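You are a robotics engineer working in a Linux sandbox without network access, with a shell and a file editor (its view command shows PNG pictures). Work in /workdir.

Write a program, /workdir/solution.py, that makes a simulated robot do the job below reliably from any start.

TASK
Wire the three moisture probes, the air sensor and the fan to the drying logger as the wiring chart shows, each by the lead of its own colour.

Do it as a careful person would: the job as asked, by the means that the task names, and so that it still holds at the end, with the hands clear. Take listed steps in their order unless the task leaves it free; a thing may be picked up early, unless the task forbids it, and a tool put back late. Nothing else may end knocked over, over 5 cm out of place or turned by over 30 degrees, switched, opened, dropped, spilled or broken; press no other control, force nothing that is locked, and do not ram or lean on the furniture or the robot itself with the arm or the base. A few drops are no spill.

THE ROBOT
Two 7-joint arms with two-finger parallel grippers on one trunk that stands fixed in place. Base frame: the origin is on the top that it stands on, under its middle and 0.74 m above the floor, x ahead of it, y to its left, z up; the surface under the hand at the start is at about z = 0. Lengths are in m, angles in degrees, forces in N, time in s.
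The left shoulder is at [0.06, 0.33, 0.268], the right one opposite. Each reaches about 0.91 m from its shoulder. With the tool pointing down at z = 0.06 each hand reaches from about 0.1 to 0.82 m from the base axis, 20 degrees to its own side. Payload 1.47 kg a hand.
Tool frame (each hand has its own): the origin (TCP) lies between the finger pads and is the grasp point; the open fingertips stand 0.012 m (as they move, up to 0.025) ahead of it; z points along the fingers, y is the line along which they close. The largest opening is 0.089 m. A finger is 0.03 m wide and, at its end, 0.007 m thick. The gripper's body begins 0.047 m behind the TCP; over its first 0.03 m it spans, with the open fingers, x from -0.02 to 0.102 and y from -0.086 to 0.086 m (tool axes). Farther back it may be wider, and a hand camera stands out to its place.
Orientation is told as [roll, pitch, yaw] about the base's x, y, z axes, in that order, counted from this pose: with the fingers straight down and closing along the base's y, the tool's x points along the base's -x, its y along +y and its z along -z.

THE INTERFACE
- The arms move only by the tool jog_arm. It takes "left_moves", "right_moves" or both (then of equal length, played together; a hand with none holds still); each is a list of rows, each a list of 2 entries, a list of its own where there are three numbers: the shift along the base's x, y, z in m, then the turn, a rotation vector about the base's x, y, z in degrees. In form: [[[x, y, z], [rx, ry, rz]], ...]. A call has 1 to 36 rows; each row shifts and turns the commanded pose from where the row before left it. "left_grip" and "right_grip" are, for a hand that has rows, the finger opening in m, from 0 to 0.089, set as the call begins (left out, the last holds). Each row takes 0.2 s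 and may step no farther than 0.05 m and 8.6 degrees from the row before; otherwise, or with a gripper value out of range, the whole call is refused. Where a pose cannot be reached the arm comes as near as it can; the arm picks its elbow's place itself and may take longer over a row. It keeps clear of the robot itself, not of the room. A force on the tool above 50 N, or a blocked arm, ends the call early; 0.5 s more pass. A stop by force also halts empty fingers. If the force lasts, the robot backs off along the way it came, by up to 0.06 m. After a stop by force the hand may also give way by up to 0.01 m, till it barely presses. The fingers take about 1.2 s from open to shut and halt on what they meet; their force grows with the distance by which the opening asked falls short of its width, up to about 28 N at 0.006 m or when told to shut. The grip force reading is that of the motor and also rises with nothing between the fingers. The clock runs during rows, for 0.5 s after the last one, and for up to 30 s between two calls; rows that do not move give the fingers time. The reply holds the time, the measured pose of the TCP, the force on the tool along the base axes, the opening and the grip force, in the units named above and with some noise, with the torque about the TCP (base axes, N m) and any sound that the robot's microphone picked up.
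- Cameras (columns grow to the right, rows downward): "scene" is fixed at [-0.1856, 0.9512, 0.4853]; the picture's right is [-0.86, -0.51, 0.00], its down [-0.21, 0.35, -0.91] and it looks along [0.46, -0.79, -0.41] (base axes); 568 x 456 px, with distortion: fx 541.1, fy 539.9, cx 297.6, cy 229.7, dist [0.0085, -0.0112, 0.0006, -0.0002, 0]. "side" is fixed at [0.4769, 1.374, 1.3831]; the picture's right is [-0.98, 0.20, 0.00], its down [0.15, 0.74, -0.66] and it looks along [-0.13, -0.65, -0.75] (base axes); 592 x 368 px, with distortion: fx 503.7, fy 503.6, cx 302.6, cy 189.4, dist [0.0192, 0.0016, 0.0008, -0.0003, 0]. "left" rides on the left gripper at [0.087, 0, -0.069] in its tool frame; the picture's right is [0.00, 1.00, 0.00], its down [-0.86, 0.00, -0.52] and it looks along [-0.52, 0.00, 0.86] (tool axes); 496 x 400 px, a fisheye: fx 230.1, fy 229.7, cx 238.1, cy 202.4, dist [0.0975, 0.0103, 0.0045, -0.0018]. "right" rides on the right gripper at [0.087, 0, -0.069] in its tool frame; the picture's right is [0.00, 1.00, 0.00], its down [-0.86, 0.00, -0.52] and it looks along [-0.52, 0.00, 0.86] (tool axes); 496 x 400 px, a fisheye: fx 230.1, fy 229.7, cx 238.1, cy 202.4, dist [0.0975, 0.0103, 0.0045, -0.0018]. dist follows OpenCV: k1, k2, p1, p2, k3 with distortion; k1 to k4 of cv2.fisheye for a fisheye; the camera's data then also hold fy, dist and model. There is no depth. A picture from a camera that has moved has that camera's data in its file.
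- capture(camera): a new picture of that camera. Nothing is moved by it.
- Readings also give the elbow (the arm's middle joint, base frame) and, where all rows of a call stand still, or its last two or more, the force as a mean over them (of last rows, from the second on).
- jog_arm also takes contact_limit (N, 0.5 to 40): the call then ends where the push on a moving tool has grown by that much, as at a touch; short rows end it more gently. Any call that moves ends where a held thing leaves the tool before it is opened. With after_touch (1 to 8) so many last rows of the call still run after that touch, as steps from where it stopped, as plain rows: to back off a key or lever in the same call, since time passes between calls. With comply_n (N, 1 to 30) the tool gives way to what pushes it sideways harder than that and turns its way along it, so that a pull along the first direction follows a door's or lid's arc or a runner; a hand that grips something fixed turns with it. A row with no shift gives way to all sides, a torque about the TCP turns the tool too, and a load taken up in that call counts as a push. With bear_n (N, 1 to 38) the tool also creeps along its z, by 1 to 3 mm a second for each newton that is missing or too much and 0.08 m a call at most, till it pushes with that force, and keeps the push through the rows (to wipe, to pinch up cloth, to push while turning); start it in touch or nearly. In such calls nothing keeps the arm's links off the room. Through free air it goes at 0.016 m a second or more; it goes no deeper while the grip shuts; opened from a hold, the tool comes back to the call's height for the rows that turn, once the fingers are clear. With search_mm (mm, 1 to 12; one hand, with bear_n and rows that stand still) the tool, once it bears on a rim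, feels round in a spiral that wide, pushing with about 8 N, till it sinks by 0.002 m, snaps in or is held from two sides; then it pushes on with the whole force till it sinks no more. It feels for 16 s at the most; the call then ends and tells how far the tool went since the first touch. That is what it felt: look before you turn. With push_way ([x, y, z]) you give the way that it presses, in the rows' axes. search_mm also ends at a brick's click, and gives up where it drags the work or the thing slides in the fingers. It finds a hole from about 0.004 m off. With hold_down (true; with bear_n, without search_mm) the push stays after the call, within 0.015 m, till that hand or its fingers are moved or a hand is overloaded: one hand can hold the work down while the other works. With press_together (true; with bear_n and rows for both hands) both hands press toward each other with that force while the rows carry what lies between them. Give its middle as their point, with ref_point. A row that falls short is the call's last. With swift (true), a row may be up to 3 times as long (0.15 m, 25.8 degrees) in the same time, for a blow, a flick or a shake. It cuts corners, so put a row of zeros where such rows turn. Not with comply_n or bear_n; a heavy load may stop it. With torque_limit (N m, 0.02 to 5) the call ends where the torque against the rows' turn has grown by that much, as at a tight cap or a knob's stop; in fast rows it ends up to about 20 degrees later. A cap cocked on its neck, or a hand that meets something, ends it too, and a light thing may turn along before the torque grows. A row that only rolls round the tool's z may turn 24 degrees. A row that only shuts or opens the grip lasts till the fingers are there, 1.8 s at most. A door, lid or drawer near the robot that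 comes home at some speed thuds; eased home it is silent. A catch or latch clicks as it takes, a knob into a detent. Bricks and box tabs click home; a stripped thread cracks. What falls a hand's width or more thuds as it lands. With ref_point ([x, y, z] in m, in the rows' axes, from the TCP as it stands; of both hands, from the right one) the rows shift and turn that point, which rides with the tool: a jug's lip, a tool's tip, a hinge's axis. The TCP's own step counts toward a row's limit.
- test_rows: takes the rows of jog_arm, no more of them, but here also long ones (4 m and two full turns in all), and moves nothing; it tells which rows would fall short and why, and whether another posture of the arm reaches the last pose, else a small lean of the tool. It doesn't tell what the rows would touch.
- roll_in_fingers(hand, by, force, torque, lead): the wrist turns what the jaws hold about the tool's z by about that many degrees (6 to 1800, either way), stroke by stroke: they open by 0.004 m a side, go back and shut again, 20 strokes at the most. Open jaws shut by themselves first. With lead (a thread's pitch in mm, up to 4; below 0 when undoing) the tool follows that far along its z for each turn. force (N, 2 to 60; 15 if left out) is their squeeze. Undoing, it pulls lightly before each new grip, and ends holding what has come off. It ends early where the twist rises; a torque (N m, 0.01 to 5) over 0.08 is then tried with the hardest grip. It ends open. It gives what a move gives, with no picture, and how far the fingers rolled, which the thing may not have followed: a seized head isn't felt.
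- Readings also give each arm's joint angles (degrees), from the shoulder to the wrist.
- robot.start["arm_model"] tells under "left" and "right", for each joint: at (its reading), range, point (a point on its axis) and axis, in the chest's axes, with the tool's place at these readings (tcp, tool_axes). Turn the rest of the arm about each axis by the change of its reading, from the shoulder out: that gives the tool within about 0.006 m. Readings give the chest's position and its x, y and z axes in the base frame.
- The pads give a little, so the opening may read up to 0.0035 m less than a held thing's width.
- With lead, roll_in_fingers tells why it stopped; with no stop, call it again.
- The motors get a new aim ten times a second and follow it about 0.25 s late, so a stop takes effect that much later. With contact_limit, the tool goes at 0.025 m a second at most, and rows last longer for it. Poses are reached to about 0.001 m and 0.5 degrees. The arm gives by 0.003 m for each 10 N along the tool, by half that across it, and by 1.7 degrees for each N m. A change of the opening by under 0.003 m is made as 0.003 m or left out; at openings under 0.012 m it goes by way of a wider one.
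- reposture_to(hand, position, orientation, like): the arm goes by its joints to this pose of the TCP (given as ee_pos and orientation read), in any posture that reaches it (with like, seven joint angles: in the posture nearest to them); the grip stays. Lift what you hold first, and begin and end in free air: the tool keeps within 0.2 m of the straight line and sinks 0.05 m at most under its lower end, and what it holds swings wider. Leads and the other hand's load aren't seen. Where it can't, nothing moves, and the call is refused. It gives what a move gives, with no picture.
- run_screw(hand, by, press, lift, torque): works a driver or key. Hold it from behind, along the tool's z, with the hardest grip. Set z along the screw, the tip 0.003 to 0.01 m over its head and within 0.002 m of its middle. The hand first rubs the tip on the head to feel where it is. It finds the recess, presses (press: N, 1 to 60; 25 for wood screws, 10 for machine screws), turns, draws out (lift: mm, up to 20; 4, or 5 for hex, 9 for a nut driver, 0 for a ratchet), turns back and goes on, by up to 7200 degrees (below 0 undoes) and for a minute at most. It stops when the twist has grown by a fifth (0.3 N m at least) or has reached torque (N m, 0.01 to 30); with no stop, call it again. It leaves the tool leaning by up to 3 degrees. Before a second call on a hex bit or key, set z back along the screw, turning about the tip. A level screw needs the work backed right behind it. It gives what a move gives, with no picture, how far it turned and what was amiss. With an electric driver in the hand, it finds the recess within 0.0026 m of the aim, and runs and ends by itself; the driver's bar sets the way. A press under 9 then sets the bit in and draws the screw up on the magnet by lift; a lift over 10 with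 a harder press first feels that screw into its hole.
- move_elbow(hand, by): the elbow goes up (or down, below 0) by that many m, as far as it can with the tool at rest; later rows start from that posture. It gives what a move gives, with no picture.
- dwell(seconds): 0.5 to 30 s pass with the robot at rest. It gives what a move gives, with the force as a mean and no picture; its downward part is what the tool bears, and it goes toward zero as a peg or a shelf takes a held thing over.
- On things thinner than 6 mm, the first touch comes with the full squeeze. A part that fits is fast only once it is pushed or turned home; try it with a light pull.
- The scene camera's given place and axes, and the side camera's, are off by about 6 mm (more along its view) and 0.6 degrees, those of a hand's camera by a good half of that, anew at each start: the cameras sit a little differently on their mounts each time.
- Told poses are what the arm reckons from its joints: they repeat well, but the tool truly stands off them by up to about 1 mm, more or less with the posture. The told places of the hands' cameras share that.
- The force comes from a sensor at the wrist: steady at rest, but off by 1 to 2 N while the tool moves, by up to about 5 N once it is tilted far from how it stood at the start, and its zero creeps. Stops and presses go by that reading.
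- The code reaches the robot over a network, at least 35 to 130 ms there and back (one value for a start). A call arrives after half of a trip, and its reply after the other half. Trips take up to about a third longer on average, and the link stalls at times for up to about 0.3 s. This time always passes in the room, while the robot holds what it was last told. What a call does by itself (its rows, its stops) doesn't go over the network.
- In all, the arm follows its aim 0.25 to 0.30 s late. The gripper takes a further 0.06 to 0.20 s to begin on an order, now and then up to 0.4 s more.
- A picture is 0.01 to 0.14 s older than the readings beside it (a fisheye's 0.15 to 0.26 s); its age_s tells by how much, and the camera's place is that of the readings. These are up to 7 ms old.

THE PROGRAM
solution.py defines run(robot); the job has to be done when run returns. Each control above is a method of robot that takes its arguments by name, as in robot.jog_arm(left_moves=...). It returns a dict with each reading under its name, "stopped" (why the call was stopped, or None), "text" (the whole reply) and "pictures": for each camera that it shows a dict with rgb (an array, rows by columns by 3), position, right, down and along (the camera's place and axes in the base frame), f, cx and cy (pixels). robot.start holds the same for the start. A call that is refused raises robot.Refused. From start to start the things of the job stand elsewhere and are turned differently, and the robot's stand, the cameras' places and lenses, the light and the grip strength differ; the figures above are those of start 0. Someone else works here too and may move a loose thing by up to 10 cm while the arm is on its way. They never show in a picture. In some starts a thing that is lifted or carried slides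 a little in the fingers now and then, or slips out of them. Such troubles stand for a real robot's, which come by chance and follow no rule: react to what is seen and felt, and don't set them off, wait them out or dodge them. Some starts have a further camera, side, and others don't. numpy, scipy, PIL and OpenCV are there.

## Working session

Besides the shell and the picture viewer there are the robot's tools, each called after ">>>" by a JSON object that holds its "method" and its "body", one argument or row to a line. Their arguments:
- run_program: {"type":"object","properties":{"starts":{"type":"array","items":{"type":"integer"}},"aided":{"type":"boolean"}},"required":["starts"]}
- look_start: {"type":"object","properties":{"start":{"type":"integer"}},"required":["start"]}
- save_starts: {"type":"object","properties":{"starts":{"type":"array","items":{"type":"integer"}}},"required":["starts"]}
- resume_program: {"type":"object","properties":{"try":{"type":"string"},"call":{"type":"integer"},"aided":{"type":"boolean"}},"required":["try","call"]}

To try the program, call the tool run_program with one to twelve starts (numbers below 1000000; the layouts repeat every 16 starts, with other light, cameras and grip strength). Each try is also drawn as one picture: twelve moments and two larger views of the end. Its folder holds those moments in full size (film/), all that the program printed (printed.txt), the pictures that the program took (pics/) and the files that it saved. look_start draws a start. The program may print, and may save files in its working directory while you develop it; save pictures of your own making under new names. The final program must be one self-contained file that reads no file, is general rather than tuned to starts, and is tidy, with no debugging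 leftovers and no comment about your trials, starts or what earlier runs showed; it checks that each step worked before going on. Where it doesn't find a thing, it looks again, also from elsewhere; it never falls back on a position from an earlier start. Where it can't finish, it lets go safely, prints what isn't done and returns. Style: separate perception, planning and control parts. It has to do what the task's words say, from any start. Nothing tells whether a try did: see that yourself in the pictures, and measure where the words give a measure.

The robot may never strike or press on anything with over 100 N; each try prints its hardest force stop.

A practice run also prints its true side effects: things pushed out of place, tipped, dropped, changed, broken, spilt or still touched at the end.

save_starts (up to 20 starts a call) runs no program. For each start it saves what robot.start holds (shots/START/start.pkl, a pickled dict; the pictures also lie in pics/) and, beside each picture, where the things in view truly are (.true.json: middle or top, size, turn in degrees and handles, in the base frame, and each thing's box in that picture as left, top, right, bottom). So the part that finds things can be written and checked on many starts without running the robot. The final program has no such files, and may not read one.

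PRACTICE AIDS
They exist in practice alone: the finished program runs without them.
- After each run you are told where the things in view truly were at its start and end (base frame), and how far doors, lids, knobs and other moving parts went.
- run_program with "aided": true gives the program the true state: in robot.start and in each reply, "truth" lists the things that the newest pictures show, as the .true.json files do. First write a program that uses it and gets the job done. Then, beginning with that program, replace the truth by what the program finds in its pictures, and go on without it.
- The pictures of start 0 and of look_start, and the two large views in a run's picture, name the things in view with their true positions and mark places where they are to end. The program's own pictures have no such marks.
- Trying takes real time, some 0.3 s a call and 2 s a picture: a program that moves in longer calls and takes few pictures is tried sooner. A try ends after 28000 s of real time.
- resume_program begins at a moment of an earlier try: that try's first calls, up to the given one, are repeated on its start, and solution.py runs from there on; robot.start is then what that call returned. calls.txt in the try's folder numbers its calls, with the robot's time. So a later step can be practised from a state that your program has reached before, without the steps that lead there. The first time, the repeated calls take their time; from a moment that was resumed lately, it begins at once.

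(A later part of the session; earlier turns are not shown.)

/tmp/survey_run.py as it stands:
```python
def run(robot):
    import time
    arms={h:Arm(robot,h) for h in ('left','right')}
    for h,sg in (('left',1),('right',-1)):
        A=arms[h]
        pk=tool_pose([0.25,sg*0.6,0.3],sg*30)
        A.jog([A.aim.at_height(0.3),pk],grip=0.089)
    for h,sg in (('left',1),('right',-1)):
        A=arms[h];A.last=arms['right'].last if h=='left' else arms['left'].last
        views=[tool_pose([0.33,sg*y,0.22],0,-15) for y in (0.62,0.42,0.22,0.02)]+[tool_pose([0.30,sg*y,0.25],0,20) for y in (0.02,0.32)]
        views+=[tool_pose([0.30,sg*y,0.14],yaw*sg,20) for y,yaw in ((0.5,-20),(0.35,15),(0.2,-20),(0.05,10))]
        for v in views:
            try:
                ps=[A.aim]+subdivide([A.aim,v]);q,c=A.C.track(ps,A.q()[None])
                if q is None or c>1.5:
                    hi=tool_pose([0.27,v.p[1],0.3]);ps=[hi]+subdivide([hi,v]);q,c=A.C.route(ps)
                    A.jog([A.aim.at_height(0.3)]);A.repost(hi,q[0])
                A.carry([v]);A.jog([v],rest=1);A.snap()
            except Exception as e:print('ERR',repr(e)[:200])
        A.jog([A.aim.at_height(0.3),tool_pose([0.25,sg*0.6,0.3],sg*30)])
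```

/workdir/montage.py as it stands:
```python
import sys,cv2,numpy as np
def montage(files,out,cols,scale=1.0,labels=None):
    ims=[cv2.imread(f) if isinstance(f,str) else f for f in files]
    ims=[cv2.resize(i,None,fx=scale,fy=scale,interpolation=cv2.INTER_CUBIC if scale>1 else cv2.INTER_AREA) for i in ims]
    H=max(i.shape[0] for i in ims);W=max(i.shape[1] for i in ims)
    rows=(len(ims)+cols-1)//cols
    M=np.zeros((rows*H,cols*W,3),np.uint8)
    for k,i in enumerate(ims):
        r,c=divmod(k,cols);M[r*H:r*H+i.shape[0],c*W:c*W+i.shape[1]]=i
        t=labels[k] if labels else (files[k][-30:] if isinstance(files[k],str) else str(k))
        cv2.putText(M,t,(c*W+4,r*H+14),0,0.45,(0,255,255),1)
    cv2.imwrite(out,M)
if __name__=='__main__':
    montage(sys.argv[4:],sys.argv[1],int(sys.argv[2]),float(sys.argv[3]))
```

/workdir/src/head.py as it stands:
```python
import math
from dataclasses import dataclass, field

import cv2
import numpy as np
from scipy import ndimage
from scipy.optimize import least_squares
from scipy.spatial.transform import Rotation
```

>>> {"method": "run_program", "body": {
  "starts": [0,2,3,4]
}}

```text
start 0: the program ran to its end; ended at 127 s after 88 calls; force stops 0; side effects: none; picture: runs/008_start0/film.png
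truly, at the start (base frame, m): blue lead middle [0.164, 0.521, 0.003]; blue plug middle [0.256, 0.596, 0.007], turned -83.0 degrees; blue plug middle [0.271, 0.471, 0.007], turned -83.0 degrees; white lead middle [0.226, 0.359, 0.003]; white plug middle [0.319, 0.432, 0.007], turned -84.0 degrees; white plug middle [0.332, 0.306, 0.007], turned -84.0 degrees; red lead middle [0.214, 0.202, 0.003]; red plug middle [0.316, 0.263, 0.007], turned -91.0 degrees; red plug middle [0.312, 0.137, 0.007], turned -91.0 degrees; black lead middle [0.147, 0.05, 0.003]; black plug middle [0.235, 0.115, 0.007], turned -89.0 degrees; black plug middle [0.238, -0.011, 0.007], turned -89.0 degrees; yellow lead middle [0.352, -0.121, 0.003]; yellow plug middle [0.474, -0.076, 0.007], turned -108.0 degrees; yellow plug middle [0.436, -0.196, 0.007], turned -108.0 degrees; wiring chart middle [0.67, 0.048, 0.169], turned -88.0 degrees
truly, at the end (base frame, m): blue lead middle [0.164, 0.521, 0.003]; blue plug middle [0.256, 0.596, 0.007], turned -83.0 degrees; blue plug middle [0.271, 0.471, 0.007], turned -83.0 degrees; white lead middle [0.226, 0.359, 0.003]; white plug middle [0.319, 0.432, 0.007], turned -84.0 degrees; white plug middle [0.332, 0.306, 0.007], turned -84.0 degrees; red lead middle [0.214, 0.202, 0.003]; red plug middle [0.316, 0.263, 0.007], turned -91.0 degrees; red plug middle [0.312, 0.137, 0.007], turned -91.0 degrees; black lead middle [0.147, 0.05, 0.003]; black plug middle [0.235, 0.115, 0.007], turned -89.0 degrees; black plug middle [0.238, -0.011, 0.007], turned -89.0 degrees; yellow lead middle [0.352, -0.121, 0.003]; yellow plug middle [0.474, -0.076, 0.007], turned -108.0 degrees; yellow plug middle [0.436, -0.196, 0.007], turned -108.0 degrees
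6, -28, 73, -152]
jog right 96.3 [0.3004, -0.3203, 0.2502] [-0.3, -20.1, 0.1] F [-0.26, 0.03, -0.01] 0.0889 [32, -77, -20, 166, -29, 73, -151]  []
jog right 97.5 [0.2997, -0.3194, 0.2996] [-0.3, -20.1, 0.2] F [-0.1, 0.1, -0.1] 0.0889 [35, -74, -16, 157, -26, 78, -152]  []
rep right 103.8 [0.2698, -0.4997, 0.2999] [0.0, 0.2, 0.0] F [-0.2, 0.1, 0.1] 0.0889 [-52, -42, 9, 140, 6, 82, 134]  []
      wanted [-51, -42, 8, 140, 6, 82, 135]
carry cost 0.2958441108467458
rep right 105.3 [0.2945, -0.4997, 0.1717] [0.8, -15.9, 15.9] F [-0.5, -0.1, 0.1] 0.0889 [-44, -40, -2, 163, 17, 51, 109]  []
      wanted [-43, -40, -2, 163, 17, 50, 109]
rep right 106.2 [0.2999, -0.4996, 0.1396] [0.0, -20.2, 19.9] F [-0.2, 0.2, 0.0] 0.0889 [-40, -36, -6, 167, 22, 42, 99]  []
      wanted [-39, -35, -7, 167, 21, 42, 100]
jog right 107.2 [0.2999, -0.4996, 0.1398] [-0.1, -20.2, 19.9] F [-0.16, 0.16, 0.14] 0.0889 [-40, -36, -6, 167, 22, 42, 99]  []
jog right 108.8 [0.3, -0.4998, 0.3001] [-0.2, -20.1, 19.9] F [0.0, -0.1, 0.2] 0.0889 [-44, -46, -4, 146, 16, 72, 109]  []
rep right 113.4 [0.2706, -0.3498, 0.3002] [0.0, 0.1, 0.2] F [0.1, 0.0, 0.3] 0.0889 [52, -32, -35, 128, 162, -79, 24]  []
      wanted [55, -33, -36, 129, 161, -80, 26]
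carry cost 0.6155238198888922
rep right 115.1 [0.2999, -0.3501, 0.1397] [-0.1, -19.9, -14.8] F [-0.2, 0.0, 0.3] 0.0889 [29, -28, -14, 158, 150, -36, 52]  []
      wanted [29, -29, -14, 158, 150, -35, 53]
jog right 116.1 [0.2999, -0.3502, 0.1398] [-0.1, -19.9, -14.7] F [-0.18, -0.03, 0.12] 0.0889 [29, -28, -14, 158, 150, -36, 52]  []
carry cost 0.28612059787286737
rep right 117.7 [0.2997, -0.1995, 0.1396] [0.0, -20.2, 19.8] F [-0.2, 0.0, -0.1] 0.0889 [56, -21, -14, 152, 156, -32, 42]  []
      wanted [58, -21, -15, 152, 155, -32, 42]
jog right 118.6 [0.3, -0.1998, 0.1398] [0.1, -20.2, 19.7] F [-0.22, 0.02, 0.05] 0.0889 [56, -21, -14, 152, 156, -32, 42]  []
carry cost 0.3416935456279533
rep right 120.4 [0.2999, -0.0873, 0.1395] [-0.1, -20.0, -2.6] F [-0.4, 0.0, 0.0] 0.0889 [56, 2, 8, 133, 151, -41, 88]  []
      wanted [53, 2, 11, 133, 151, -41, 88]
rep right 121.4 [0.2995, -0.0496, 0.1398] [-0.1, -19.9, -10.0] F [0.0, 0.2, 0.1] 0.0889 [58, 10, 9, 124, 150, -46, 98]  []
      wanted [55, 10, 13, 124, 149, -46, 99]
jog right 122.4 [0.2996, -0.0501, 0.1398] [0.0, -19.9, -9.9] F [-0.22, -0.06, 0.11] 0.0889 [58, 10, 9, 124, 150, -46, 98]  []
jog right 126.7 [0.2493, -0.6002, 0.2995] [0.3, 0.2, -29.8] F [0.1, 0.2, 0.0] 0.0889 [50, -33, -76, 107, 148, -83, 11]  []

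start 2: the program ran to its end; ended at 130 s after 88 calls; force stops 0; side effects: none; picture: runs/008_start2/film.png
truly, at the start (base frame, m): blue lead middle [0.164, 0.027, 0.003]; blue plug middle [0.256, 0.102, 0.007], turned -83.0 degrees; blue plug middle [0.271, -0.023, 0.007], turned -83.0 degrees; white lead middle [0.187, -0.145, 0.003]; white plug middle [0.284, -0.077, 0.007], turned -87.0 degrees; white plug middle [0.291, -0.202, 0.007], turned -87.0 degrees; red lead middle [0.208, -0.303, 0.003]; red plug middle [0.306, -0.236, 0.007], turned -88.0 degrees; red plug middle [0.31, -0.362, 0.007], turned -88.0 degrees; black lead middle [0.213, -0.511, 0.005]; black plug middle [0.278, -0.424, 0.007], turned -71.0 degrees; black plug middle [0.32, -0.543, 0.008], turned -73.0 degrees; yellow lead middle [0.219, -0.609, 0.003]; yellow plug middle [0.337, -0.609, 0.007], turned -124.0 degrees; yellow plug middle [0.27, -0.717, 0.007], turned -123.0 degrees
truly, at the end (base frame, m): blue lead middle [0.164, 0.027, 0.003]; blue plug middle [0.256, 0.102, 0.007], turned -83.0 degrees; blue plug middle [0.271, -0.023, 0.007], turned -83.0 degrees; white lead middle [0.187, -0.145, 0.003]; white plug middle [0.284, -0.077, 0.007], turned -87.0 degrees; white plug middle [0.291, -0.202, 0.007], turned -87.0 degrees; red lead middle [0.208, -0.303, 0.003]; red plug middle [0.306, -0.236, 0.007], turned -88.0 degrees; red plug middle [0.31, -0.362, 0.007], turned -88.0 degrees; black lead middle [0.213, -0.511, 0.005]; black plug middle [0.278, -0.424, 0.007], turned -71.0 degrees; black plug middle [0.32, -0.543, 0.008], turned -73.0 degrees; yellow lead middle [0.219, -0.609, 0.003]; yellow plug middle [0.337, -0.609, 0.007],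 turned -124.0 degrees; yellow plug middle [0.27, -0.717, 0.007], turned -123.0 degrees; wiring chart middle [0.638, -0.453, 0.169], turned -99.0 degrees
wanted [32, -77, -19, 166, -28, 72, -152]
jog right 99.2 [0.3003, -0.32, 0.2497] [0.0, -20.0, -0.1] F [-0.06, 0.42, -0.09] 0.089 [32, -77, -20, 166, -28, 73, -152]  []
jog right 100.3 [0.3, -0.3199, 0.3] [0.0, -20.0, 0.0] F [-0.4, -0.2, -0.1] 0.089 [34, -73, -16, 157, -25, 78, -152]  []
rep right 106.7 [0.27, -0.5002, 0.3003] [-0.1, -0.1, 0.2] F [-0.3, -0.5, 0.3] 0.089 [-52, -42, 9, 140, 6, 82, 134]  []
      wanted [-51, -42, 8, 140, 6, 82, 135]
carry cost 0.29700134645397575
rep right 108.2 [0.2938, -0.5, 0.1716] [0.7, -16.1, 15.9] F [-0.3, 0.2, 0.0] 0.089 [-44, -40, -1, 163, 18, 51, 109]  []
      wanted [-43, -40, -2, 163, 17, 51, 109]
rep right 109.2 [0.3002, -0.4998, 0.1402] [0.0, -20.0, 19.9] F [-0.5, 0.0, 0.4] 0.089 [-40, -35, -6, 167, 22, 42, 99]  []
      wanted [-39, -35, -7, 167, 22, 42, 100]
jog right 110.2 [0.3002, -0.4999, 0.1401] [0.0, -20.0, 19.9] F [-0.36, -0.01, 0.38] 0.089 [-40, -35, -6, 167, 22, 42, 99]  []
jog right 111.8 [0.3001, -0.5001, 0.2996] [-0.2, -20.0, 20.0] F [-0.2, -0.2, -0.1] 0.089 [-44, -45, -4, 146, 16, 72, 109]  []
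rep right 115.9 [0.27, -0.3499, 0.2996] [0.0, 0.1, 0.1] F [0.2, -0.3, 0.2] 0.089 [53, -32, -36, 129, 161, -79, 25]  []
      wanted [55, -33, -36, 129, 161, -80, 26]
carry cost 0.5945041193718259
rep right 117.5 [0.3001, -0.3502, 0.1402] [0.0, -20.0, -14.9] F [-0.4, 0.0, 0.4] 0.089 [30, -29, -15, 158, 150, -36, 54]  []
      wanted [31, -29, -15, 158, 149, -36, 54]
jog right 118.6 [0.3, -0.35, 0.1403] [0.1, -19.9, -14.9] F [-0.34, 0.02, 0.01] 0.089 [30, -29, -15, 158, 150, -36, 53]  []
carry cost 0.28911974607925317
rep right 120.2 [0.3004, -0.1996, 0.1401] [0.0, -19.9, 19.9] F [-0.2, 0.2, -0.2] 0.089 [58, -21, -15, 152, 155, -32, 42]  []
      wanted [59, -21, -16, 152, 154, -32, 43]
jog right 121.2 [0.3003, -0.2003, 0.1403] [0.2, -19.9, 19.8] F [-0.27, 0.09, 0.06] 0.089 [58, -21, -16, 152, 155, -32, 42]  []
carry cost 0.33923102498167546
rep right 123.0 [0.3005, -0.087, 0.1402] [-0.2, -19.8, -2.7] F [-0.4, -0.1, -0.2] 0.089 [57, 2, 6, 132, 151, -41, 87]  []
      wanted [54, 2, 9, 133, 151, -41, 87]
rep right 124.0 [0.3004, -0.0494, 0.1393] [-0.2, -19.7, -9.7] F [-0.8, 0.1, 0.1] 0.089 [59, 10, 8, 123, 151, -46, 97]  []
      wanted [56, 10, 11, 124, 150, -46, 98]
jog right 125.0 [0.3005, -0.0499, 0.1394] [-0.1, -19.8, -9.7] F [-0.53, 0.0, 0.12] 0.089 [59, 10, 8, 123, 151, -46, 97]  []
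jog right 130.1 [0.2502, -0.5995, 0.3008] [-0.1, 0.2, -30.0] F [-0.6, 0.3, 0.0] 0.089 [51, -35, -74, 107, 147, -84, 14]  []

start 3: the program ran to its end; ended at 133 s after 90 calls; force stops 0; side effects: none; picture: runs/008_start3/film.png
truly, at the start (base frame, m): blue lead middle [0.21, 0.203, 0.003]; blue plug middle [0.284, 0.295, 0.007], turned -71.0 degrees; blue plug middle [0.326, 0.176, 0.007], turned -71.0 degrees; white lead middle [0.251, 0.058, 0.003]; white plug middle [0.349, 0.124, 0.007], turned -88.0 degrees; white plug middle [0.353, -0.002, 0.007], turned -88.0 degrees; red lead middle [0.189, -0.093, 0.003]; red plug middle [0.294, -0.039, 0.007], turned -95.0 degrees; red plug middle [0.283, -0.165, 0.007], turned -95.0 degrees; black lead middle [0.244, -0.211, 0.004]; black plug middle [0.352, -0.12, 0.007], turned -120.0 degrees; black plug middle [0.28, -0.3, 0.007], turned -161.0 degrees; yellow lead middle [0.165, -0.469, 0.003]; yellow plug middle [0.265, -0.406, 0.007], turned -90.0 degrees; yellow plug middle [0.265, -0.532, 0.007], turned -90.0 degrees; wiring chart middle [0.619, -0.296, 0.169], turned -99.0 degrees
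truly, at the end (base frame, m): blue lead middle [0.21, 0.203, 0.003]; blue plug middle [0.284, 0.295, 0.007], turned -71.0 degrees; blue plug middle [0.326, 0.176, 0.007], turned -71.0 degrees; white lead middle [0.251, 0.058, 0.003]; white plug middle [0.349, 0.124, 0.007], turned -88.0 degrees; white plug middle [0.353, -0.002, 0.007], turned -88.0 degrees; red lead middle [0.189, -0.093, 0.003]; red plug middle [0.294, -0.039, 0.007], turned -95.0 degrees; red plug middle [0.283, -0.165, 0.007], turned -95.0 degrees; black lead middle [0.244, -0.211, 0.004]; black plug middle [0.352, -0.12, 0.007], turned -120.0 degrees; black plug middle [0.28, -0.3, 0.007], turned -161.0 degrees; yellow lead middle [0.165, -0.469, 0.003]; yellow plug middle [0.265, -0.406, 0.007], turned -90.0 degrees; yellow plug middle [0.265, -0.532, 0.007], turned -90.0 degrees
ted [32, -77, -20, 165, -29, 73, -151]
jog right 102.8 [0.2996, -0.3198, 0.2501] [0.0, -19.9, 0.0] F [0.33, -0.07, 0.04] 0.0888 [32, -77, -20, 165, -29, 73, -151]  []
jog right 104.0 [0.2996, -0.3201, 0.3004] [0.0, -20.0, 0.1] F [0.0, -0.1, -0.2] 0.0888 [35, -74, -17, 157, -26, 79, -151]  []
rep right 110.4 [0.27, -0.5, 0.2998] [-0.2, 0.1, 0.1] F [0.2, -0.1, 0.0] 0.0888 [-52, -42, 9, 140, 6, 82, 134]  []
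      wanted [-51, -42, 8, 140, 6, 82, 135]
carry cost 0.296294464449235
rep right 111.8 [0.2937, -0.5002, 0.1719] [0.6, -15.8, 15.9] F [0.4, -0.2, 0.4] 0.0888 [-44, -40, -1, 163, 17, 51, 109]  []
      wanted [-43, -40, -2, 163, 17, 51, 109]
rep right 112.8 [0.2998, -0.5002, 0.1401] [0.3, -20.2, 19.7] F [0.3, 0.1, 0.2] 0.0888 [-40, -35, -6, 167, 23, 42, 99]  []
      wanted [-40, -35, -7, 167, 22, 42, 99]
jog right 113.8 [0.2998, -0.5002, 0.14] [0.2, -20.2, 19.7] F [0.18, -0.06, 0.14] 0.0888 [-40, -35, -6, 167, 23, 42, 99]  []
jog right 115.3 [0.2999, -0.5004, 0.3003] [-0.3, -20.0, 20.3] F [0.2, -0.2, 0.2] 0.0888 [-44, -46, -4, 146, 16, 72, 109]  []
rep right 119.8 [0.2696, -0.3498, 0.2998] [-0.1, -0.1, -0.1] F [0.0, -0.1, 0.2] 0.0888 [52, -32, -35, 129, 162, -79, 25]  []
      wanted [55, -33, -36, 129, 161, -80, 26]
carry cost 0.6000385514568692
rep right 121.5 [0.2998, -0.3499, 0.1396] [0.0, -19.9, -14.8] F [0.2, -0.2, 0.3] 0.0888 [30, -29, -15, 158, 150, -36, 53]  []
      wanted [30, -29, -15, 158, 150, -36, 53]
jog right 122.5 [0.2998, -0.35, 0.1397] [0.0, -20.0, -14.8] F [0.24, -0.2, 0.12] 0.0888 [30, -29, -15, 158, 150, -36, 53]  []
carry cost 0.28720390340689583
rep right 124.0 [0.3002, -0.1995, 0.1401] [-0.1, -19.9, 20.0] F [0.3, -0.2, 0.0] 0.0888 [57, -21, -15, 152, 156, -32, 41]  []
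      wanted [58, -21, -15, 152, 155, -32, 42]
jog right 125.0 [0.3001, -0.2, 0.14] [0.0, -19.9, 19.9] F [0.19, -0.23, 0.04] 0.0888 [57, -21, -15, 152, 156, -32, 41]  []
carry cost 0.341399742026046
rep right 126.8 [0.3, -0.0874, 0.1399] [0.0, -19.9, -2.4] F [0.4, -0.5, 0.2] 0.0888 [56, 2, 7, 133, 151, -40, 87]  []
      wanted [53, 2, 10, 133, 151, -41, 88]
rep right 127.8 [0.3003, -0.0497, 0.1402] [0.0, -19.8, -9.9] F [0.3, -0.2, 0.0] 0.0888 [58, 10, 9, 123, 150, -46, 97]  []
      wanted [55, 10, 12, 124, 149, -46, 99]
jog right 128.8 [0.3003, -0.05, 0.1401] [0.0, -19.8, -9.8] F [0.15, -0.36, 0.07] 0.0888 [58, 10, 9, 124, 150, -46, 97]  []
jog right 133.1 [0.2492, -0.6006, 0.2996] [0.2, 0.1, -29.9] F [0.3, 0.0, -0.1] 0.0888 [51, -34, -75, 107, 147, -84, 12]  []

start 4: the program ran to its end; ended at 140 s after 90 calls; force stops 0; side effects: none; picture: runs/008_start4/film.png
truly, at the start (base frame, m): blue lead middle [0.262, 0.417, 0.003]; blue plug middle [0.377, 0.445, 0.007], turned -108.0 degrees; blue plug middle [0.338, 0.326, 0.007], turned -108.0 degrees; white lead middle [0.189, 0.172, 0.003]; white plug middle [0.291, 0.231, 0.007], turned -92.0 degrees; white plug middle [0.287, 0.105, 0.007], turned -92.0 degrees; red lead middle [0.232, 0.016, 0.003]; red plug middle [0.335, 0.066, 0.007], turned -96.0 degrees; red plug middle [0.328, -0.058, 0.007], turned -98.0 degrees; black lead middle [0.228, -0.042, 0.003]; black plug middle [0.319, 0.021, 0.007], turned -88.0 degrees; black plug middle [0.316, -0.104, 0.007], turned -91.0 degrees; yellow lead middle [0.206, -0.19, 0.003]; yellow plug middle [0.324, -0.181, 0.007], turned -118.0 degrees; yellow plug middle [0.265, -0.292, 0.007], turned -118.0 degrees; wiring chart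 middle [0.621, -0.082, 0.169], turned -106.0 degrees
truly, at the end (base frame, m): blue lead middle [0.262, 0.417, 0.003]; blue plug middle [0.377, 0.445, 0.007], turned -108.0 degrees; blue plug middle [0.338, 0.326, 0.007], turned -108.0 degrees; white lead middle [0.189, 0.172, 0.003]; white plug middle [0.291, 0.231, 0.007], turned -92.0 degrees; white plug middle [0.287, 0.105, 0.007], turned -92.0 degrees; red lead middle [0.232, 0.016, 0.003]; red plug middle [0.335, 0.066, 0.007], turned -96.0 degrees; red plug middle [0.328, -0.058, 0.007], turned -98.0 degrees; black lead middle [0.228, -0.042, 0.003]; black plug middle [0.319, 0.021, 0.007], turned -88.0 degrees; black plug middle [0.316, -0.104, 0.007], turned -91.0 degrees; yellow lead middle [0.206, -0.19, 0.003]; yellow plug middle [0.324, -0.181, 0.007], turned -118.0 degrees; yellow plug middle [0.265, -0.292, 0.007], turned -118.0 degrees
-28, 72, -152]
jog right 110.0 [0.3001, -0.3199, 0.25] [-0.1, -19.8, -0.2] F [-0.04, -0.04, 0.01] 0.0888 [32, -76, -19, 165, -28, 73, -151]  []
jog right 111.2 [0.2999, -0.3199, 0.3002] [-0.1, -19.8, -0.1] F [0.1, 0.1, 0.1] 0.0888 [34, -73, -16, 157, -25, 78, -152]  []
rep right 117.6 [0.2701, -0.5001, 0.3002] [0.2, 0.0, 0.1] F [0.0, 0.0, 0.1] 0.0888 [-52, -42, 9, 140, 6, 82, 134]  []
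      wanted [-51, -42, 8, 140, 6, 82, 135]
carry cost 0.2967822029878312
rep right 119.1 [0.2937, -0.4996, 0.1724] [0.8, -15.9, 15.7] F [0.0, -0.1, 0.3] 0.0888 [-44, -40, -1, 163, 17, 51, 109]  []
      wanted [-43, -40, -2, 163, 17, 51, 109]
rep right 120.1 [0.3, -0.4996, 0.1398] [0.0, -20.2, 20.1] F [0.1, 0.1, 0.2] 0.0888 [-40, -35, -6, 167, 22, 42, 99]  []
      wanted [-39, -35, -7, 167, 22, 42, 100]
jog right 121.2 [0.2999, -0.4996, 0.14] [0.0, -20.2, 20.0] F [0.02, 0.06, 0.03] 0.0888 [-40, -36, -6, 167, 22, 42, 99]  []
jog right 122.8 [0.2997, -0.5003, 0.3003] [-0.1, -20.1, 20.0] F [-0.3, -0.1, 0.0] 0.0888 [-44, -46, -4, 146, 16, 72, 109]  []
rep right 126.6 [0.2699, -0.3501, 0.2998] [-0.1, -0.2, 0.0] F [0.1, -0.1, 0.3] 0.0888 [51, -32, -35, 129, 162, -79, 24]  []
      wanted [53, -32, -36, 129, 161, -79, 25]
carry cost 0.60012356579016
rep right 128.3 [0.2995, -0.35, 0.1397] [-0.1, -19.9, -15.1] F [-0.1, 0.0, 0.1] 0.0888 [28, -28, -14, 158, 151, -36, 52]  []
      wanted [29, -28, -14, 158, 150, -35, 53]
jog right 129.4 [0.2998, -0.3498, 0.1402] [-0.1, -19.9, -15.0] F [-0.05, -0.01, 0.17] 0.0888 [29, -28, -14, 158, 151, -36, 52]  []
carry cost 0.28419709197670373
rep right 131.1 [0.3002, -0.1998, 0.1403] [-0.1, -19.9, 19.9] F [0.0, -0.2, 0.1] 0.0888 [56, -21, -14, 152, 156, -32, 41]  []
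      wanted [57, -21, -15, 152, 156, -32, 41]
jog right 132.1 [0.3002, -0.1999, 0.1403] [0.0, -19.9, 19.8] F [-0.03, -0.19, 0.13] 0.0888 [56, -21, -14, 152, 156, -32, 41]  []
carry cost 0.34398699544609357
rep right 134.0 [0.3003, -0.0871, 0.1404] [-0.1, -20.2, -2.4] F [0.1, -0.2, 0.4] 0.0888 [55, 2, 8, 133, 151, -41, 88]  []
      wanted [52, 2, 11, 133, 151, -41, 88]
rep right 135.1 [0.3001, -0.0496, 0.1396] [-0.1, -19.9, -10.2] F [0.0, -0.2, 0.1] 0.0888 [58, 10, 10, 123, 150, -46, 98]  []
      wanted [55, 10, 13, 124, 149, -46, 99]
jog right 136.1 [0.3002, -0.0499, 0.1397] [0.0, -19.9, -10.1] F [-0.03, -0.18, 0.12] 0.0888 [58, 10, 10, 124, 150, -46, 98]  []
jog right 140.4 [0.2499, -0.6004, 0.2998] [0.3, 0.1, -29.8] F [-0.1, 0.0, 0.1] 0.0888 [50, -32, -76, 107, 149, -83, 11]  []
```

```bash
ls /workdir/runs
```

```text
002_start1
003_start1
004_start1
005_start1
006_start1
007_start1
008_start0
008_start2
008_start3
008_start4
```

```bash
cd /workdir; printf 'def print(*a,**k): pass\n' > /tmp/mute.py; cat src/head.py src/kinem.py /tmp/mute.py /tmp/e.py /tmp/survey_run.py > solution.py
```

```text
(no output)
```

>>> {"method": "run_program", "body": {
  "starts": [1,5,6,7,8,9,10,11,12,13,14,15]
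}}

```text
start 1: the program ran to its end; ended at 145 s after 90 calls; force stops 0; side effects: none; picture: runs/009_start1/film.png
truly, at the start (base frame, m): blue lead middle [0.256, 0.405, 0.003]; blue plug middle [0.365, 0.45, 0.007], turned -100.0 degrees; blue plug middle [0.344, 0.326, 0.007], turned -100.0 degrees; white lead middle [0.187, 0.192, 0.003]; white plug middle [0.296, 0.237, 0.007], turned -100.0 degrees; white plug middle [0.275, 0.113, 0.007], turned -100.0 degrees; red lead middle [0.252, -0.052, 0.004]; red plug middle [0.35, -0.028, 0.007], turned -96.0 degrees; red plug middle [0.337, -0.154, 0.007], turned -96.0 degrees; black lead middle [0.197, -0.14, 0.003]; black plug middle [0.3, -0.103, 0.007], turned -105.0 degrees; black plug middle [0.267, -0.225, 0.007], turned -105.0 degrees; yellow lead middle [0.231, -0.345, 0.003]; yellow plug middle [0.337, -0.292, 0.007], turned -96.0 degrees; yellow plug middle [0.324, -0.418, 0.007], turned -96.0 degrees; wiring chart middle [0.647, -0.097, 0.169], turned -89.0 degrees
truly, at the end (base frame, m): blue lead middle [0.256, 0.405, 0.003]; blue plug middle [0.365, 0.45, 0.007], turned -100.0 degrees; blue plug middle [0.344, 0.326, 0.007], turned -100.0 degrees; white lead middle [0.187, 0.192, 0.003]; white plug middle [0.296, 0.237, 0.007], turned -100.0 degrees; white plug middle [0.275, 0.113, 0.007], turned -100.0 degrees; red lead middle [0.252, -0.052, 0.004]; red plug middle [0.35, -0.028, 0.007], turned -96.0 degrees; red plug middle [0.337, -0.154, 0.007], turned -96.0 degrees; black lead middle [0.197, -0.14, 0.003]; black plug middle [0.3, -0.103, 0.007], turned -105.0 degrees; black plug middle [0.267, -0.225, 0.007], turned -105.0 degrees; yellow lead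 middle [0.231, -0.345, 0.003]; yellow plug middle [0.337, -0.292, 0.007], turned -96.0 degrees; yellow plug middle [0.324, -0.418, 0.007], turned -96.0 degrees

start 5: the program ran to its end; ended at 134 s after 88 calls; force stops 0; side effects: none; picture: runs/009_start5/film.png
truly, at the start (base frame, m): blue lead middle [0.244, 0.072, 0.003]; blue plug middle [0.327, 0.156, 0.007], turned -77.0 degrees; blue plug middle [0.356, 0.033, 0.007], turned -77.0 degrees; white lead middle [0.223, -0.127, 0.003]; white plug middle [0.319, -0.058, 0.007], turned -86.0 degrees; white plug middle [0.328, -0.184, 0.007], turned -86.0 degrees; red lead middle [0.243, -0.312, 0.003]; red plug middle [0.336, -0.236, 0.007], turned -83.0 degrees; red plug middle [0.349, -0.36, 0.007], turned -83.0 degrees; black lead middle [0.203, -0.448, 0.004]; black plug middle [0.301, -0.408, 0.007], turned -103.0 degrees; black plug middle [0.276, -0.529, 0.007], turned -103.0 degrees; yellow lead middle [0.158, -0.628, 0.003]; yellow plug middle [0.264, -0.576, 0.007], turned -96.0 degrees; yellow plug middle [0.251, -0.701, 0.007], turned -96.0 degrees
truly, at the end (base frame, m): blue lead middle [0.244, 0.072, 0.003]; blue plug middle [0.327, 0.156, 0.007], turned -77.0 degrees; blue plug middle [0.356, 0.033, 0.007], turned -77.0 degrees; white lead middle [0.223, -0.127, 0.003]; white plug middle [0.319, -0.058, 0.007], turned -86.0 degrees; white plug middle [0.328, -0.184, 0.007], turned -86.0 degrees; red lead middle [0.243, -0.312, 0.003]; red plug middle [0.336, -0.236, 0.007], turned -83.0 degrees; red plug middle [0.349, -0.36, 0.007], turned -83.0 degrees; black lead middle [0.203, -0.448, 0.004]; black plug middle [0.301, -0.408, 0.007], turned -103.0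 degrees; black plug middle [0.276, -0.529, 0.007], turned -103.0 degrees; yellow lead middle [0.158, -0.628, 0.003]; yellow plug middle [0.264, -0.576, 0.007], turned -96.0 degrees; yellow plug middle [0.251, -0.701, 0.007], turned -96.0 degrees

start 6: the program ran to its end; ended at 138 s after 90 calls; force stops 0; side effects: none; picture: runs/009_start6/film.png
truly, at the start (base frame, m): blue lead middle [0.231, 0.387, 0.003]; blue plug middle [0.336, 0.442, 0.007], turned -94.0 degrees; blue plug middle [0.326, 0.316, 0.007], turned -94.0 degrees; white lead middle [0.231, 0.152, 0.003]; white plug middle [0.307, 0.241, 0.007], turned -72.0 degrees; white plug middle [0.345, 0.121, 0.007], turned -72.0 degrees; red lead middle [0.202, 0.012, 0.003]; red plug middle [0.304, 0.074, 0.007], turned -87.0 degrees; red plug middle [0.3, -0.052, 0.007], turned -93.0 degrees; black lead middle [0.274, -0.104, 0.003]; black plug middle [0.337, -0.013, 0.007], turned -70.0 degrees; black plug middle [0.381, -0.131, 0.007], turned -69.0 degrees; yellow lead middle [0.283, -0.288, 0.003]; yellow plug middle [0.397, -0.255, 0.007], turned -106.0 degrees; yellow plug middle [0.361, -0.376, 0.007], turned -106.0 degrees; wiring chart middle [0.655, -0.139, 0.169], turned -93.0 degrees
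truly, at the end (base frame, m): blue lead middle [0.231, 0.387, 0.003]; blue plug middle [0.336, 0.442, 0.007], turned -94.0 degrees; blue plug middle [0.326, 0.316, 0.007], turned -94.0 degrees; white lead middle [0.231, 0.152, 0.003]; white plug middle [0.307, 0.241, 0.007], turned -72.0 degrees; white plug middle [0.345, 0.121, 0.007], turned -72.0 degrees; red lead middle [0.202, 0.012, 0.003]; red plug middle [0.304, 0.074, 0.007], turned -87.0 degrees; red plug middle [0.3, -0.052, 0.007], turned -93.0 degrees; black lead middle [0.274, -0.104, 0.003]; black plug middle [0.337, -0.013, 0.007], turned -70.0 degrees; black plug middle [0.381, -0.131, 0.007], turned -69.0 degrees; yellow lead middle [0.283, -0.288, 0.003]; yellow plug middle [0.397, -0.255, 0.007], turned -106.0 degrees; yellow plug middle [0.361, -0.376, 0.007], turned -106.0 degrees

start 7: the program ran to its end; ended at 132 s after 88 calls; force stops 0; side effects: none; picture: runs/009_start7/film.png
truly, at the start (base frame, m): blue lead middle [0.115, 0.533, 0.003]; blue plug middle [0.219, 0.588, 0.007], turned -95.0 degrees; blue plug middle [0.209, 0.462, 0.007], turned -95.0 degrees; white lead middle [0.226, 0.392, 0.003]; white plug middle [0.344, 0.435, 0.007], turned -112.0 degrees; white plug middle [0.297, 0.319, 0.007], turned -112.0 degrees; red lead middle [0.216, 0.204, 0.003]; red plug middle [0.321, 0.252, 0.007], turned -93.0 degrees; red plug middle [0.313, 0.135, 0.007], turned -98.0 degrees; black lead middle [0.213, 0.109, 0.003]; black plug middle [0.309, 0.155, 0.007], turned -104.0 degrees; black plug middle [0.299, 0.034, 0.007], turned -95.0 degrees; yellow lead middle [0.255, -0.139, 0.003]; yellow plug middle [0.348, -0.066, 0.007], turned -84.0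 degrees; yellow plug middle [0.361, -0.191, 0.007], turned -84.0 degrees; wiring chart middle [0.666, 0.047, 0.169], turned -93.0 degrees
truly, at the end (base frame, m): blue lead middle [0.115, 0.533, 0.003]; blue plug middle [0.219, 0.588, 0.007], turned -95.0 degrees; blue plug middle [0.209, 0.462, 0.007], turned -95.0 degrees; white lead middle [0.226, 0.392, 0.003]; white plug middle [0.344, 0.435, 0.007], turned -112.0 degrees; white plug middle [0.297, 0.319, 0.007], turned -112.0 degrees; red lead middle [0.216, 0.204, 0.003]; red plug middle [0.321, 0.252, 0.007], turned -93.0 degrees; red plug middle [0.313, 0.135, 0.007], turned -98.0 degrees; black lead middle [0.213, 0.109, 0.003]; black plug middle [0.309, 0.155, 0.007], turned -104.0 degrees; black plug middle [0.299, 0.034, 0.007], turned -95.0 degrees; yellow lead middle [0.255, -0.139, 0.003]; yellow plug middle [0.348, -0.066, 0.007], turned -84.0 degrees; yellow plug middle [0.361, -0.191, 0.007], turned -84.0 degrees

start 8: the program ran to its end; ended at 132 s after 90 calls; force stops 0; side effects: none; picture: runs/009_start8/film.png
truly, at the start (base frame, m): blue lead middle [0.244, 0.402, 0.003]; blue plug middle [0.349, 0.457, 0.007], turned -94.0 degrees; blue plug middle [0.339, 0.331, 0.007], turned -94.0 degrees; white lead middle [0.216, 0.168, 0.003]; white plug middle [0.302, 0.25, 0.007], turned -78.0 degrees; white plug middle [0.327, 0.126, 0.007], turned -78.0 degrees; red lead middle [0.236, 0.008, 0.003]; red plug middle [0.331, 0.078, 0.007], turned -86.0 degrees; red plug middle [0.341, -0.048, 0.007], turned -86.0 degrees; black lead middle [0.167, -0.124, 0.003]; black plug middle [0.239, -0.042, 0.007], turned -76.0 degrees; black plug middle [0.269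, -0.164, 0.007], turned -76.0 degrees; yellow lead middle [0.224, -0.363, 0.003]; yellow plug middle [0.335, -0.323, 0.007], turned -102.0 degrees; yellow plug middle [0.308, -0.446, 0.007], turned -102.0 degrees; wiring chart middle [0.625, -0.118, 0.169], turned -86.0 degrees
truly, at the end (base frame, m): blue lead middle [0.244, 0.402, 0.003]; blue plug middle [0.349, 0.457, 0.007], turned -94.0 degrees; blue plug middle [0.339, 0.331, 0.007], turned -94.0 degrees; white lead middle [0.216, 0.168, 0.003]; white plug middle [0.302, 0.25, 0.007], turned -78.0 degrees; white plug middle [0.327, 0.126, 0.007], turned -78.0 degrees; red lead middle [0.236, 0.008, 0.003]; red plug middle [0.331, 0.078, 0.007], turned -86.0 degrees; red plug middle [0.341, -0.048, 0.007], turned -86.0 degrees; black lead middle [0.167, -0.124, 0.003]; black plug middle [0.239, -0.042, 0.007], turned -76.0 degrees; black plug middle [0.269, -0.164, 0.007], turned -76.0 degrees; yellow lead middle [0.224, -0.363, 0.003]; yellow plug middle [0.335, -0.323, 0.007], turned -102.0 degrees; yellow plug middle [0.308, -0.446, 0.007], turned -102.0 degrees

start 9: the program ran to its end; ended at 133 s after 88 calls; force stops 0; side effects: none; picture: runs/009_start9/film.png
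truly, at the start (base frame, m): blue lead middle [0.136, 0.578, 0.003]; blue plug middle [0.254, 0.584, 0.007], turned -119.0 degrees; blue plug middle [0.193, 0.474, 0.007], turned -119.0 degrees; white lead middle [0.23, 0.369, 0.003]; white plug middle [0.328, 0.435, 0.007], turned -88.0 degrees; white plug middle [0.332, 0.309, 0.007], turned -88.0 degrees; red lead middle [0.219, 0.095, 0.003]; red plug middle [0.318, 0.159, 0.007], turned -90.0 degrees; red plug middle [0.32, 0.032, 0.007], turned -89.0 degrees; black lead middle [0.265, 0.127, 0.004]; black plug middle [0.348, 0.2, 0.007], turned -83.0 degrees; black plug middle [0.362, 0.074, 0.007], turned -84.0 degrees; yellow lead middle [0.138, -0.115, 0.003]; yellow plug middle [0.246, -0.065, 0.007], turned -97.0 degrees; yellow plug middle [0.229, -0.19, 0.007], turned -97.0 degrees; wiring chart middle [0.633, 0.026, 0.169], turned -84.0 degrees
truly, at the end (base frame, m): blue lead middle [0.136, 0.578, 0.003]; blue plug middle [0.254, 0.584, 0.007], turned -119.0 degrees; blue plug middle [0.193, 0.474, 0.007], turned -119.0 degrees; white lead middle [0.23, 0.369, 0.003]; white plug middle [0.328, 0.435, 0.007], turned -88.0 degrees; white plug middle [0.332, 0.309, 0.007], turned -88.0 degrees; red lead middle [0.219, 0.095, 0.003]; red plug middle [0.318, 0.159, 0.007], turned -90.0 degrees; red plug middle [0.32, 0.032, 0.007], turned -89.0 degrees; black lead middle [0.265, 0.127, 0.004]; black plug middle [0.348, 0.2, 0.007], turned -83.0 degrees; black plug middle [0.362, 0.074, 0.007], turned -84.0 degrees; yellow lead middle [0.138, -0.115, 0.003]; yellow plug middle [0.246, -0.065, 0.007], turned -97.0 degrees; yellow plug middle [0.229, -0.19, 0.007], turned -97.0 degrees

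start 10: the program ran to its end; ended at 128 s after 88 calls; force stops 0; side effects: none; picture: runs/009_start10/film.png
truly, at the start (base frame, m): blue lead middle [0.168, 0.565, 0.003]; blue plug middle [0.279, 0.605, 0.007], turned -102.0 degrees; blue plug middle [0.252, 0.482, 0.007], turned -102.0 degrees; white lead middle [0.22, 0.257, 0.005]; white plug middle [0.305, 0.343, 0.007], turned -76.0 degrees; white plug middle [0.329, 0.219, 0.007], turned -78.0 degrees; red lead middle [0.239, 0.246, 0.003]; red plug middle [0.35, 0.298, 0.007], turned -94.0 degrees; red plug middle [0.324, 0.17, 0.007], turned -97.0 degrees; black lead middle [0.135, 0.078, 0.003]; black plug middle [0.212, 0.156, 0.007], turned -79.0 degrees; black plug middle [0.235, 0.032, 0.007], turned -79.0 degrees; yellow lead middle [0.232, -0.174, 0.003]; yellow plug middle [0.311, -0.085, 0.007], turned -74.0 degrees; yellow plug middle [0.346, -0.207, 0.007], turned -74.0 degrees; wiring chart middle [0.631, 0.055, 0.169], turned -97.0 degrees
truly, at the end (base frame, m): blue lead middle [0.168, 0.565, 0.003]; blue plug middle [0.279, 0.605, 0.007], turned -102.0 degrees; blue plug middle [0.252, 0.482, 0.007], turned -102.0 degrees; white lead middle [0.22, 0.257, 0.005]; white plug middle [0.305, 0.343, 0.007], turned -76.0 degrees; white plug middle [0.329, 0.219, 0.007], turned -78.0 degrees; red lead middle [0.239, 0.246, 0.003]; red plug middle [0.35, 0.298, 0.007], turned -94.0 degrees; red plug middle [0.324, 0.17, 0.007], turned -97.0 degrees; black lead middle [0.135, 0.078, 0.003]; black plug middle [0.212, 0.156, 0.007], turned -79.0 degrees; black plug middle [0.235, 0.032, 0.007], turned -79.0 degrees; yellow lead middle [0.232, -0.174, 0.003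]; yellow plug middle [0.311, -0.085, 0.007], turned -74.0 degrees; yellow plug middle [0.346, -0.207, 0.007], turned -74.0 degrees

start 11: the program ran to its end; ended at 133 s after 88 calls; force stops 0; side effects: none; picture: runs/009_start11/film.png
truly, at the start (base frame, m): blue lead middle [0.238, 0.228, 0.003]; blue plug middle [0.356, 0.235, 0.007], turned -119.0 degrees; blue plug middle [0.295, 0.125, 0.007], turned -119.0 degrees; white lead middle [0.166, -0.005, 0.003]; white plug middle [0.275, 0.042, 0.007], turned -99.0 degrees; white plug middle [0.256, -0.082, 0.007], turned -99.0 degrees; red lead middle [0.22, -0.191, 0.003]; red plug middle [0.319, -0.126, 0.007], turned -89.0 degrees; red plug middle [0.321, -0.252, 0.007], turned -89.0 degrees; black lead middle [0.229, -0.388, 0.003]; black plug middle [0.312, -0.316, 0.007], turned -84.0 degrees; black plug middle [0.325, -0.442, 0.007], turned -84.0 degrees; yellow lead middle [0.127, -0.501, 0.003]; yellow plug middle [0.241, -0.476, 0.007], turned -109.0 degrees; yellow plug middle [0.203, -0.589, 0.007], turned -107.0 degrees; wiring chart middle [0.624, -0.368, 0.169], turned -100.0 degrees
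truly, at the end (base frame, m): blue lead middle [0.238, 0.228, 0.003]; blue plug middle [0.356, 0.235, 0.007], turned -119.0 degrees; blue plug middle [0.295, 0.125, 0.007], turned -119.0 degrees; white lead middle [0.166, -0.005, 0.003]; white plug middle [0.275, 0.042, 0.007], turned -99.0 degrees; white plug middle [0.256, -0.082, 0.007], turned -99.0 degrees; red lead middle [0.22, -0.191, 0.003]; red plug middle [0.319, -0.126, 0.007], turned -89.0 degrees; red plug middle [0.321, -0.252, 0.007], turned -89.0 degrees; black lead middle [0.229, -0.388, 0.003]; black plug middle [0.312, -0.316, 0.007], turned -84.0 degrees; black plug middle [0.325, -0.442, 0.007], turned -84.0 degrees; yellow lead middle [0.127, -0.501, 0.003]; yellow plug middle [0.241, -0.476, 0.007], turned -109.0 degrees; yellow plug middle [0.203, -0.589, 0.007], turned -107.0 degrees

start 12: the program ran to its end; ended at 143 s after 90 calls; force stops 0; side effects: none; picture: runs/009_start12/film.png
truly, at the start (base frame, m): blue lead middle [0.216, 0.307, 0.003]; blue plug middle [0.291, 0.398, 0.007], turned -72.0 degrees; blue plug middle [0.331, 0.279, 0.007], turned -71.0 degrees; white lead middle [0.255, 0.108, 0.004]; white plug middle [0.371, 0.143, 0.007], turned -101.0 degrees; white plug middle [0.347, 0.019, 0.007], turned -101.0 degrees; red lead middle [0.218, 0.018, 0.003]; red plug middle [0.318, 0.083, 0.007], turned -89.0 degrees; red plug middle [0.32, -0.043, 0.007], turned -89.0 degrees; black lead middle [0.258, -0.161, 0.003]; black plug middle [0.345, -0.094, 0.007], turned -88.0 degrees; black plug middle [0.35, -0.22, 0.007], turned -88.0 degrees; yellow lead middle [0.266, -0.406, 0.003]; yellow plug middle [0.318, -0.3, 0.007], turned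 -58.0 degrees; yellow plug middle [0.385, -0.407, 0.007], turned -58.0 degrees; wiring chart middle [0.649, -0.172, 0.169], turned -89.0 degrees
truly, at the end (base frame, m): blue lead middle [0.216, 0.307, 0.003]; blue plug middle [0.291, 0.398, 0.007], turned -72.0 degrees; blue plug middle [0.331, 0.279, 0.007], turned -71.0 degrees; white lead middle [0.255, 0.108, 0.004]; white plug middle [0.371, 0.143, 0.007], turned -101.0 degrees; white plug middle [0.347, 0.019, 0.007], turned -101.0 degrees; red lead middle [0.218, 0.018, 0.003]; red plug middle [0.318, 0.083, 0.007], turned -89.0 degrees; red plug middle [0.32, -0.043, 0.007], turned -89.0 degrees; black lead middle [0.258, -0.161, 0.003]; black plug middle [0.345, -0.094, 0.007], turned -88.0 degrees; black plug middle [0.35, -0.22, 0.007], turned -88.0 degrees; yellow lead middle [0.266, -0.406, 0.003]; yellow plug middle [0.318, -0.3, 0.007], turned -58.0 degrees; yellow plug middle [0.385, -0.407, 0.007], turned -58.0 degrees

start 13: the program ran to its end; ended at 128 s after 88 calls; force stops 0; side effects: none; picture: runs/009_start13/film.png
truly, at the start (base frame, m): blue lead middle [0.121, 0.486, 0.003]; blue plug middle [0.178, 0.59, 0.007], turned -61.0 degrees; blue plug middle [0.239, 0.479, 0.007], turned -61.0 degrees; white lead middle [0.239, 0.371, 0.003]; white plug middle [0.345, 0.423, 0.007], turned -96.0 degrees; white plug middle [0.333, 0.298, 0.007], turned -96.0 degrees; red lead middle [0.238, 0.195, 0.003]; red plug middle [0.338, 0.26, 0.007], turned -89.0 degrees; red plug middle [0.34, 0.134, 0.007], turned -89.0 degrees; black lead middle [0.157, 0.066, 0.003]; black plug middle [0.219, 0.156, 0.007], turned -69.0 degrees; black plug middle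 [0.263, 0.039, 0.007], turned -69.0 degrees; yellow lead middle [0.229, -0.182, 0.003]; yellow plug middle [0.303, -0.09, 0.007], turned -71.0 degrees; yellow plug middle [0.344, -0.209, 0.007], turned -71.0 degrees; wiring chart middle [0.649, 0.106, 0.169], turned -83.0 degrees
truly, at the end (base frame, m): blue lead middle [0.121, 0.486, 0.003]; blue plug middle [0.178, 0.59, 0.007], turned -61.0 degrees; blue plug middle [0.239, 0.479, 0.007], turned -61.0 degrees; white lead middle [0.239, 0.371, 0.003]; white plug middle [0.345, 0.423, 0.007], turned -96.0 degrees; white plug middle [0.333, 0.298, 0.007], turned -96.0 degrees; red lead middle [0.238, 0.195, 0.003]; red plug middle [0.338, 0.26, 0.007], turned -89.0 degrees; red plug middle [0.34, 0.134, 0.007], turned -89.0 degrees; black lead middle [0.157, 0.066, 0.003]; black plug middle [0.219, 0.156, 0.007], turned -69.0 degrees; black plug middle [0.263, 0.039, 0.007], turned -69.0 degrees; yellow lead middle [0.229, -0.182, 0.003]; yellow plug middle [0.303, -0.09, 0.007], turned -71.0 degrees; yellow plug middle [0.344, -0.209, 0.007], turned -71.0 degrees

start 14: the program ran to its end; ended at 130 s after 88 calls; force stops 0; side effects: none; picture: runs/009_start14/film.png
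truly, at the start (base frame, m): blue lead middle [0.123, 0.031, 0.003]; blue plug middle [0.214, 0.106, 0.007], turned -83.0 degrees; blue plug middle [0.231, -0.019, 0.007], turned -83.0 degrees; white lead middle [0.189, -0.147, 0.003]; white plug middle [0.283, -0.074, 0.007], turned -84.0 degrees; white plug middle [0.296, -0.2, 0.007], turned -84.0 degrees; red lead middle [0.217, -0.305, 0.003]; red plug middle [0.314, -0.236, 0.007], turned -87.0 degrees; red plug middle [0.321, -0.362, 0.007], turned -87.0 degrees; black lead middle [0.151, -0.486, 0.003]; black plug middle [0.21, -0.394, 0.007], turned -68.0 degrees; black plug middle [0.258, -0.51, 0.007], turned -68.0 degrees; yellow lead middle [0.277, -0.75, 0.003]; yellow plug middle [0.343, -0.652, 0.007], turned -66.0 degrees; yellow plug middle [0.394, -0.767, 0.007], turned -66.0 degrees
truly, at the end (base frame, m): blue lead middle [0.123, 0.031, 0.003]; blue plug middle [0.214, 0.106, 0.007], turned -83.0 degrees; blue plug middle [0.231, -0.019, 0.007], turned -83.0 degrees; white lead middle [0.189, -0.147, 0.003]; white plug middle [0.283, -0.074, 0.007], turned -84.0 degrees; white plug middle [0.296, -0.2, 0.007], turned -84.0 degrees; red lead middle [0.217, -0.305, 0.003]; red plug middle [0.314, -0.236, 0.007], turned -87.0 degrees; red plug middle [0.321, -0.362, 0.007], turned -87.0 degrees; black lead middle [0.151, -0.486, 0.003]; black plug middle [0.21, -0.394, 0.007], turned -68.0 degrees; black plug middle [0.258, -0.51, 0.007], turned -68.0 degrees; yellow lead middle [0.277, -0.75, 0.003]; yellow plug middle [0.343, -0.652, 0.007], turned -66.0 degrees; yellow plug middle [0.394, -0.767, 0.007], turned -66.0 degrees

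start 15: the program ran to its end; ended at 144 s after 90 calls; force stops 0; side effects: none; picture: runs/009_start15/film.png
truly, at the start (base frame, m): blue lead middle [0.239, 0.385, 0.003]; blue plug middle [0.351, 0.423, 0.007], turned -104.0 degrees; blue plug middle [0.321, 0.3, 0.007], turned -104.0 degrees; white lead middle [0.2, 0.193, 0.003]; white plug middle [0.3, 0.257, 0.007], turned -90.0 degrees; white plug middle [0.301, 0.131, 0.007], turned -90.0 degrees; red lead middle [0.22, 0.035, 0.003]; red plug middle [0.332, 0.074, 0.007], turned -103.0 degrees; red plug middle [0.303, -0.049, 0.007], turned -103.0 degrees; black lead middle [0.261, -0.082, 0.003]; black plug middle [0.32, 0.02, 0.007], turned -68.0 degrees; black plug middle [0.366, -0.097, 0.007], turned -68.0 degrees; yellow lead middle [0.244, -0.391, 0.003]; yellow plug middle [0.346, -0.33, 0.007], turned -91.0 degrees; yellow plug middle [0.343, -0.456, 0.007], turned -91.0 degrees; wiring chart middle [0.627, -0.08, 0.169], turned -87.0 degrees
truly, at the end (base frame, m): blue lead middle [0.239, 0.385, 0.003]; blue plug middle [0.351, 0.423, 0.007], turned -104.0 degrees; blue plug middle [0.321, 0.3, 0.007], turned -104.0 degrees; white lead middle [0.2, 0.193, 0.003]; white plug middle [0.3, 0.257, 0.007], turned -90.0 degrees; white plug middle [0.301, 0.131, 0.007], turned -90.0 degrees; red lead middle [0.22, 0.035, 0.003]; red plug middle [0.332, 0.074, 0.007], turned -103.0 degrees; red plug middle [0.303, -0.049, 0.007], turned -103.0 degrees; black lead middle [0.261, -0.082, 0.003]; black plug middle [0.32, 0.02, 0.007], turned -68.0 degrees; black plug middle [0.366, -0.097, 0.007], turned -68.0 degrees; yellow lead middle [0.244, -0.391, 0.003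]; yellow plug middle [0.346, -0.33, 0.007], turned -91.0 degrees; yellow plug middle [0.343, -0.456, 0.007], turned -91.0 degrees
```

```bash
cd /workdir; ls runs/009_start5/pics | grep png | tr '\n' ' '; python montage.py tmp/m.png 4 0.8 $(ls runs/008_start0/pics/*.png | grep -v 000_ | grep right)
```

```text
000_left.png 000_right.png 000_scene.png 000_side.png 009_left.png 014_left.png 019_left.png 025_left.png 028_left.png 033_left.png 040_left.png 047_left.png 050_left.png 055_left.png 060_right.png 065_right.png 070_right.png 076_right.png 080_right.png 084_right.png 092_right.png 098_right.png 101_right.png 106_right.png 
```

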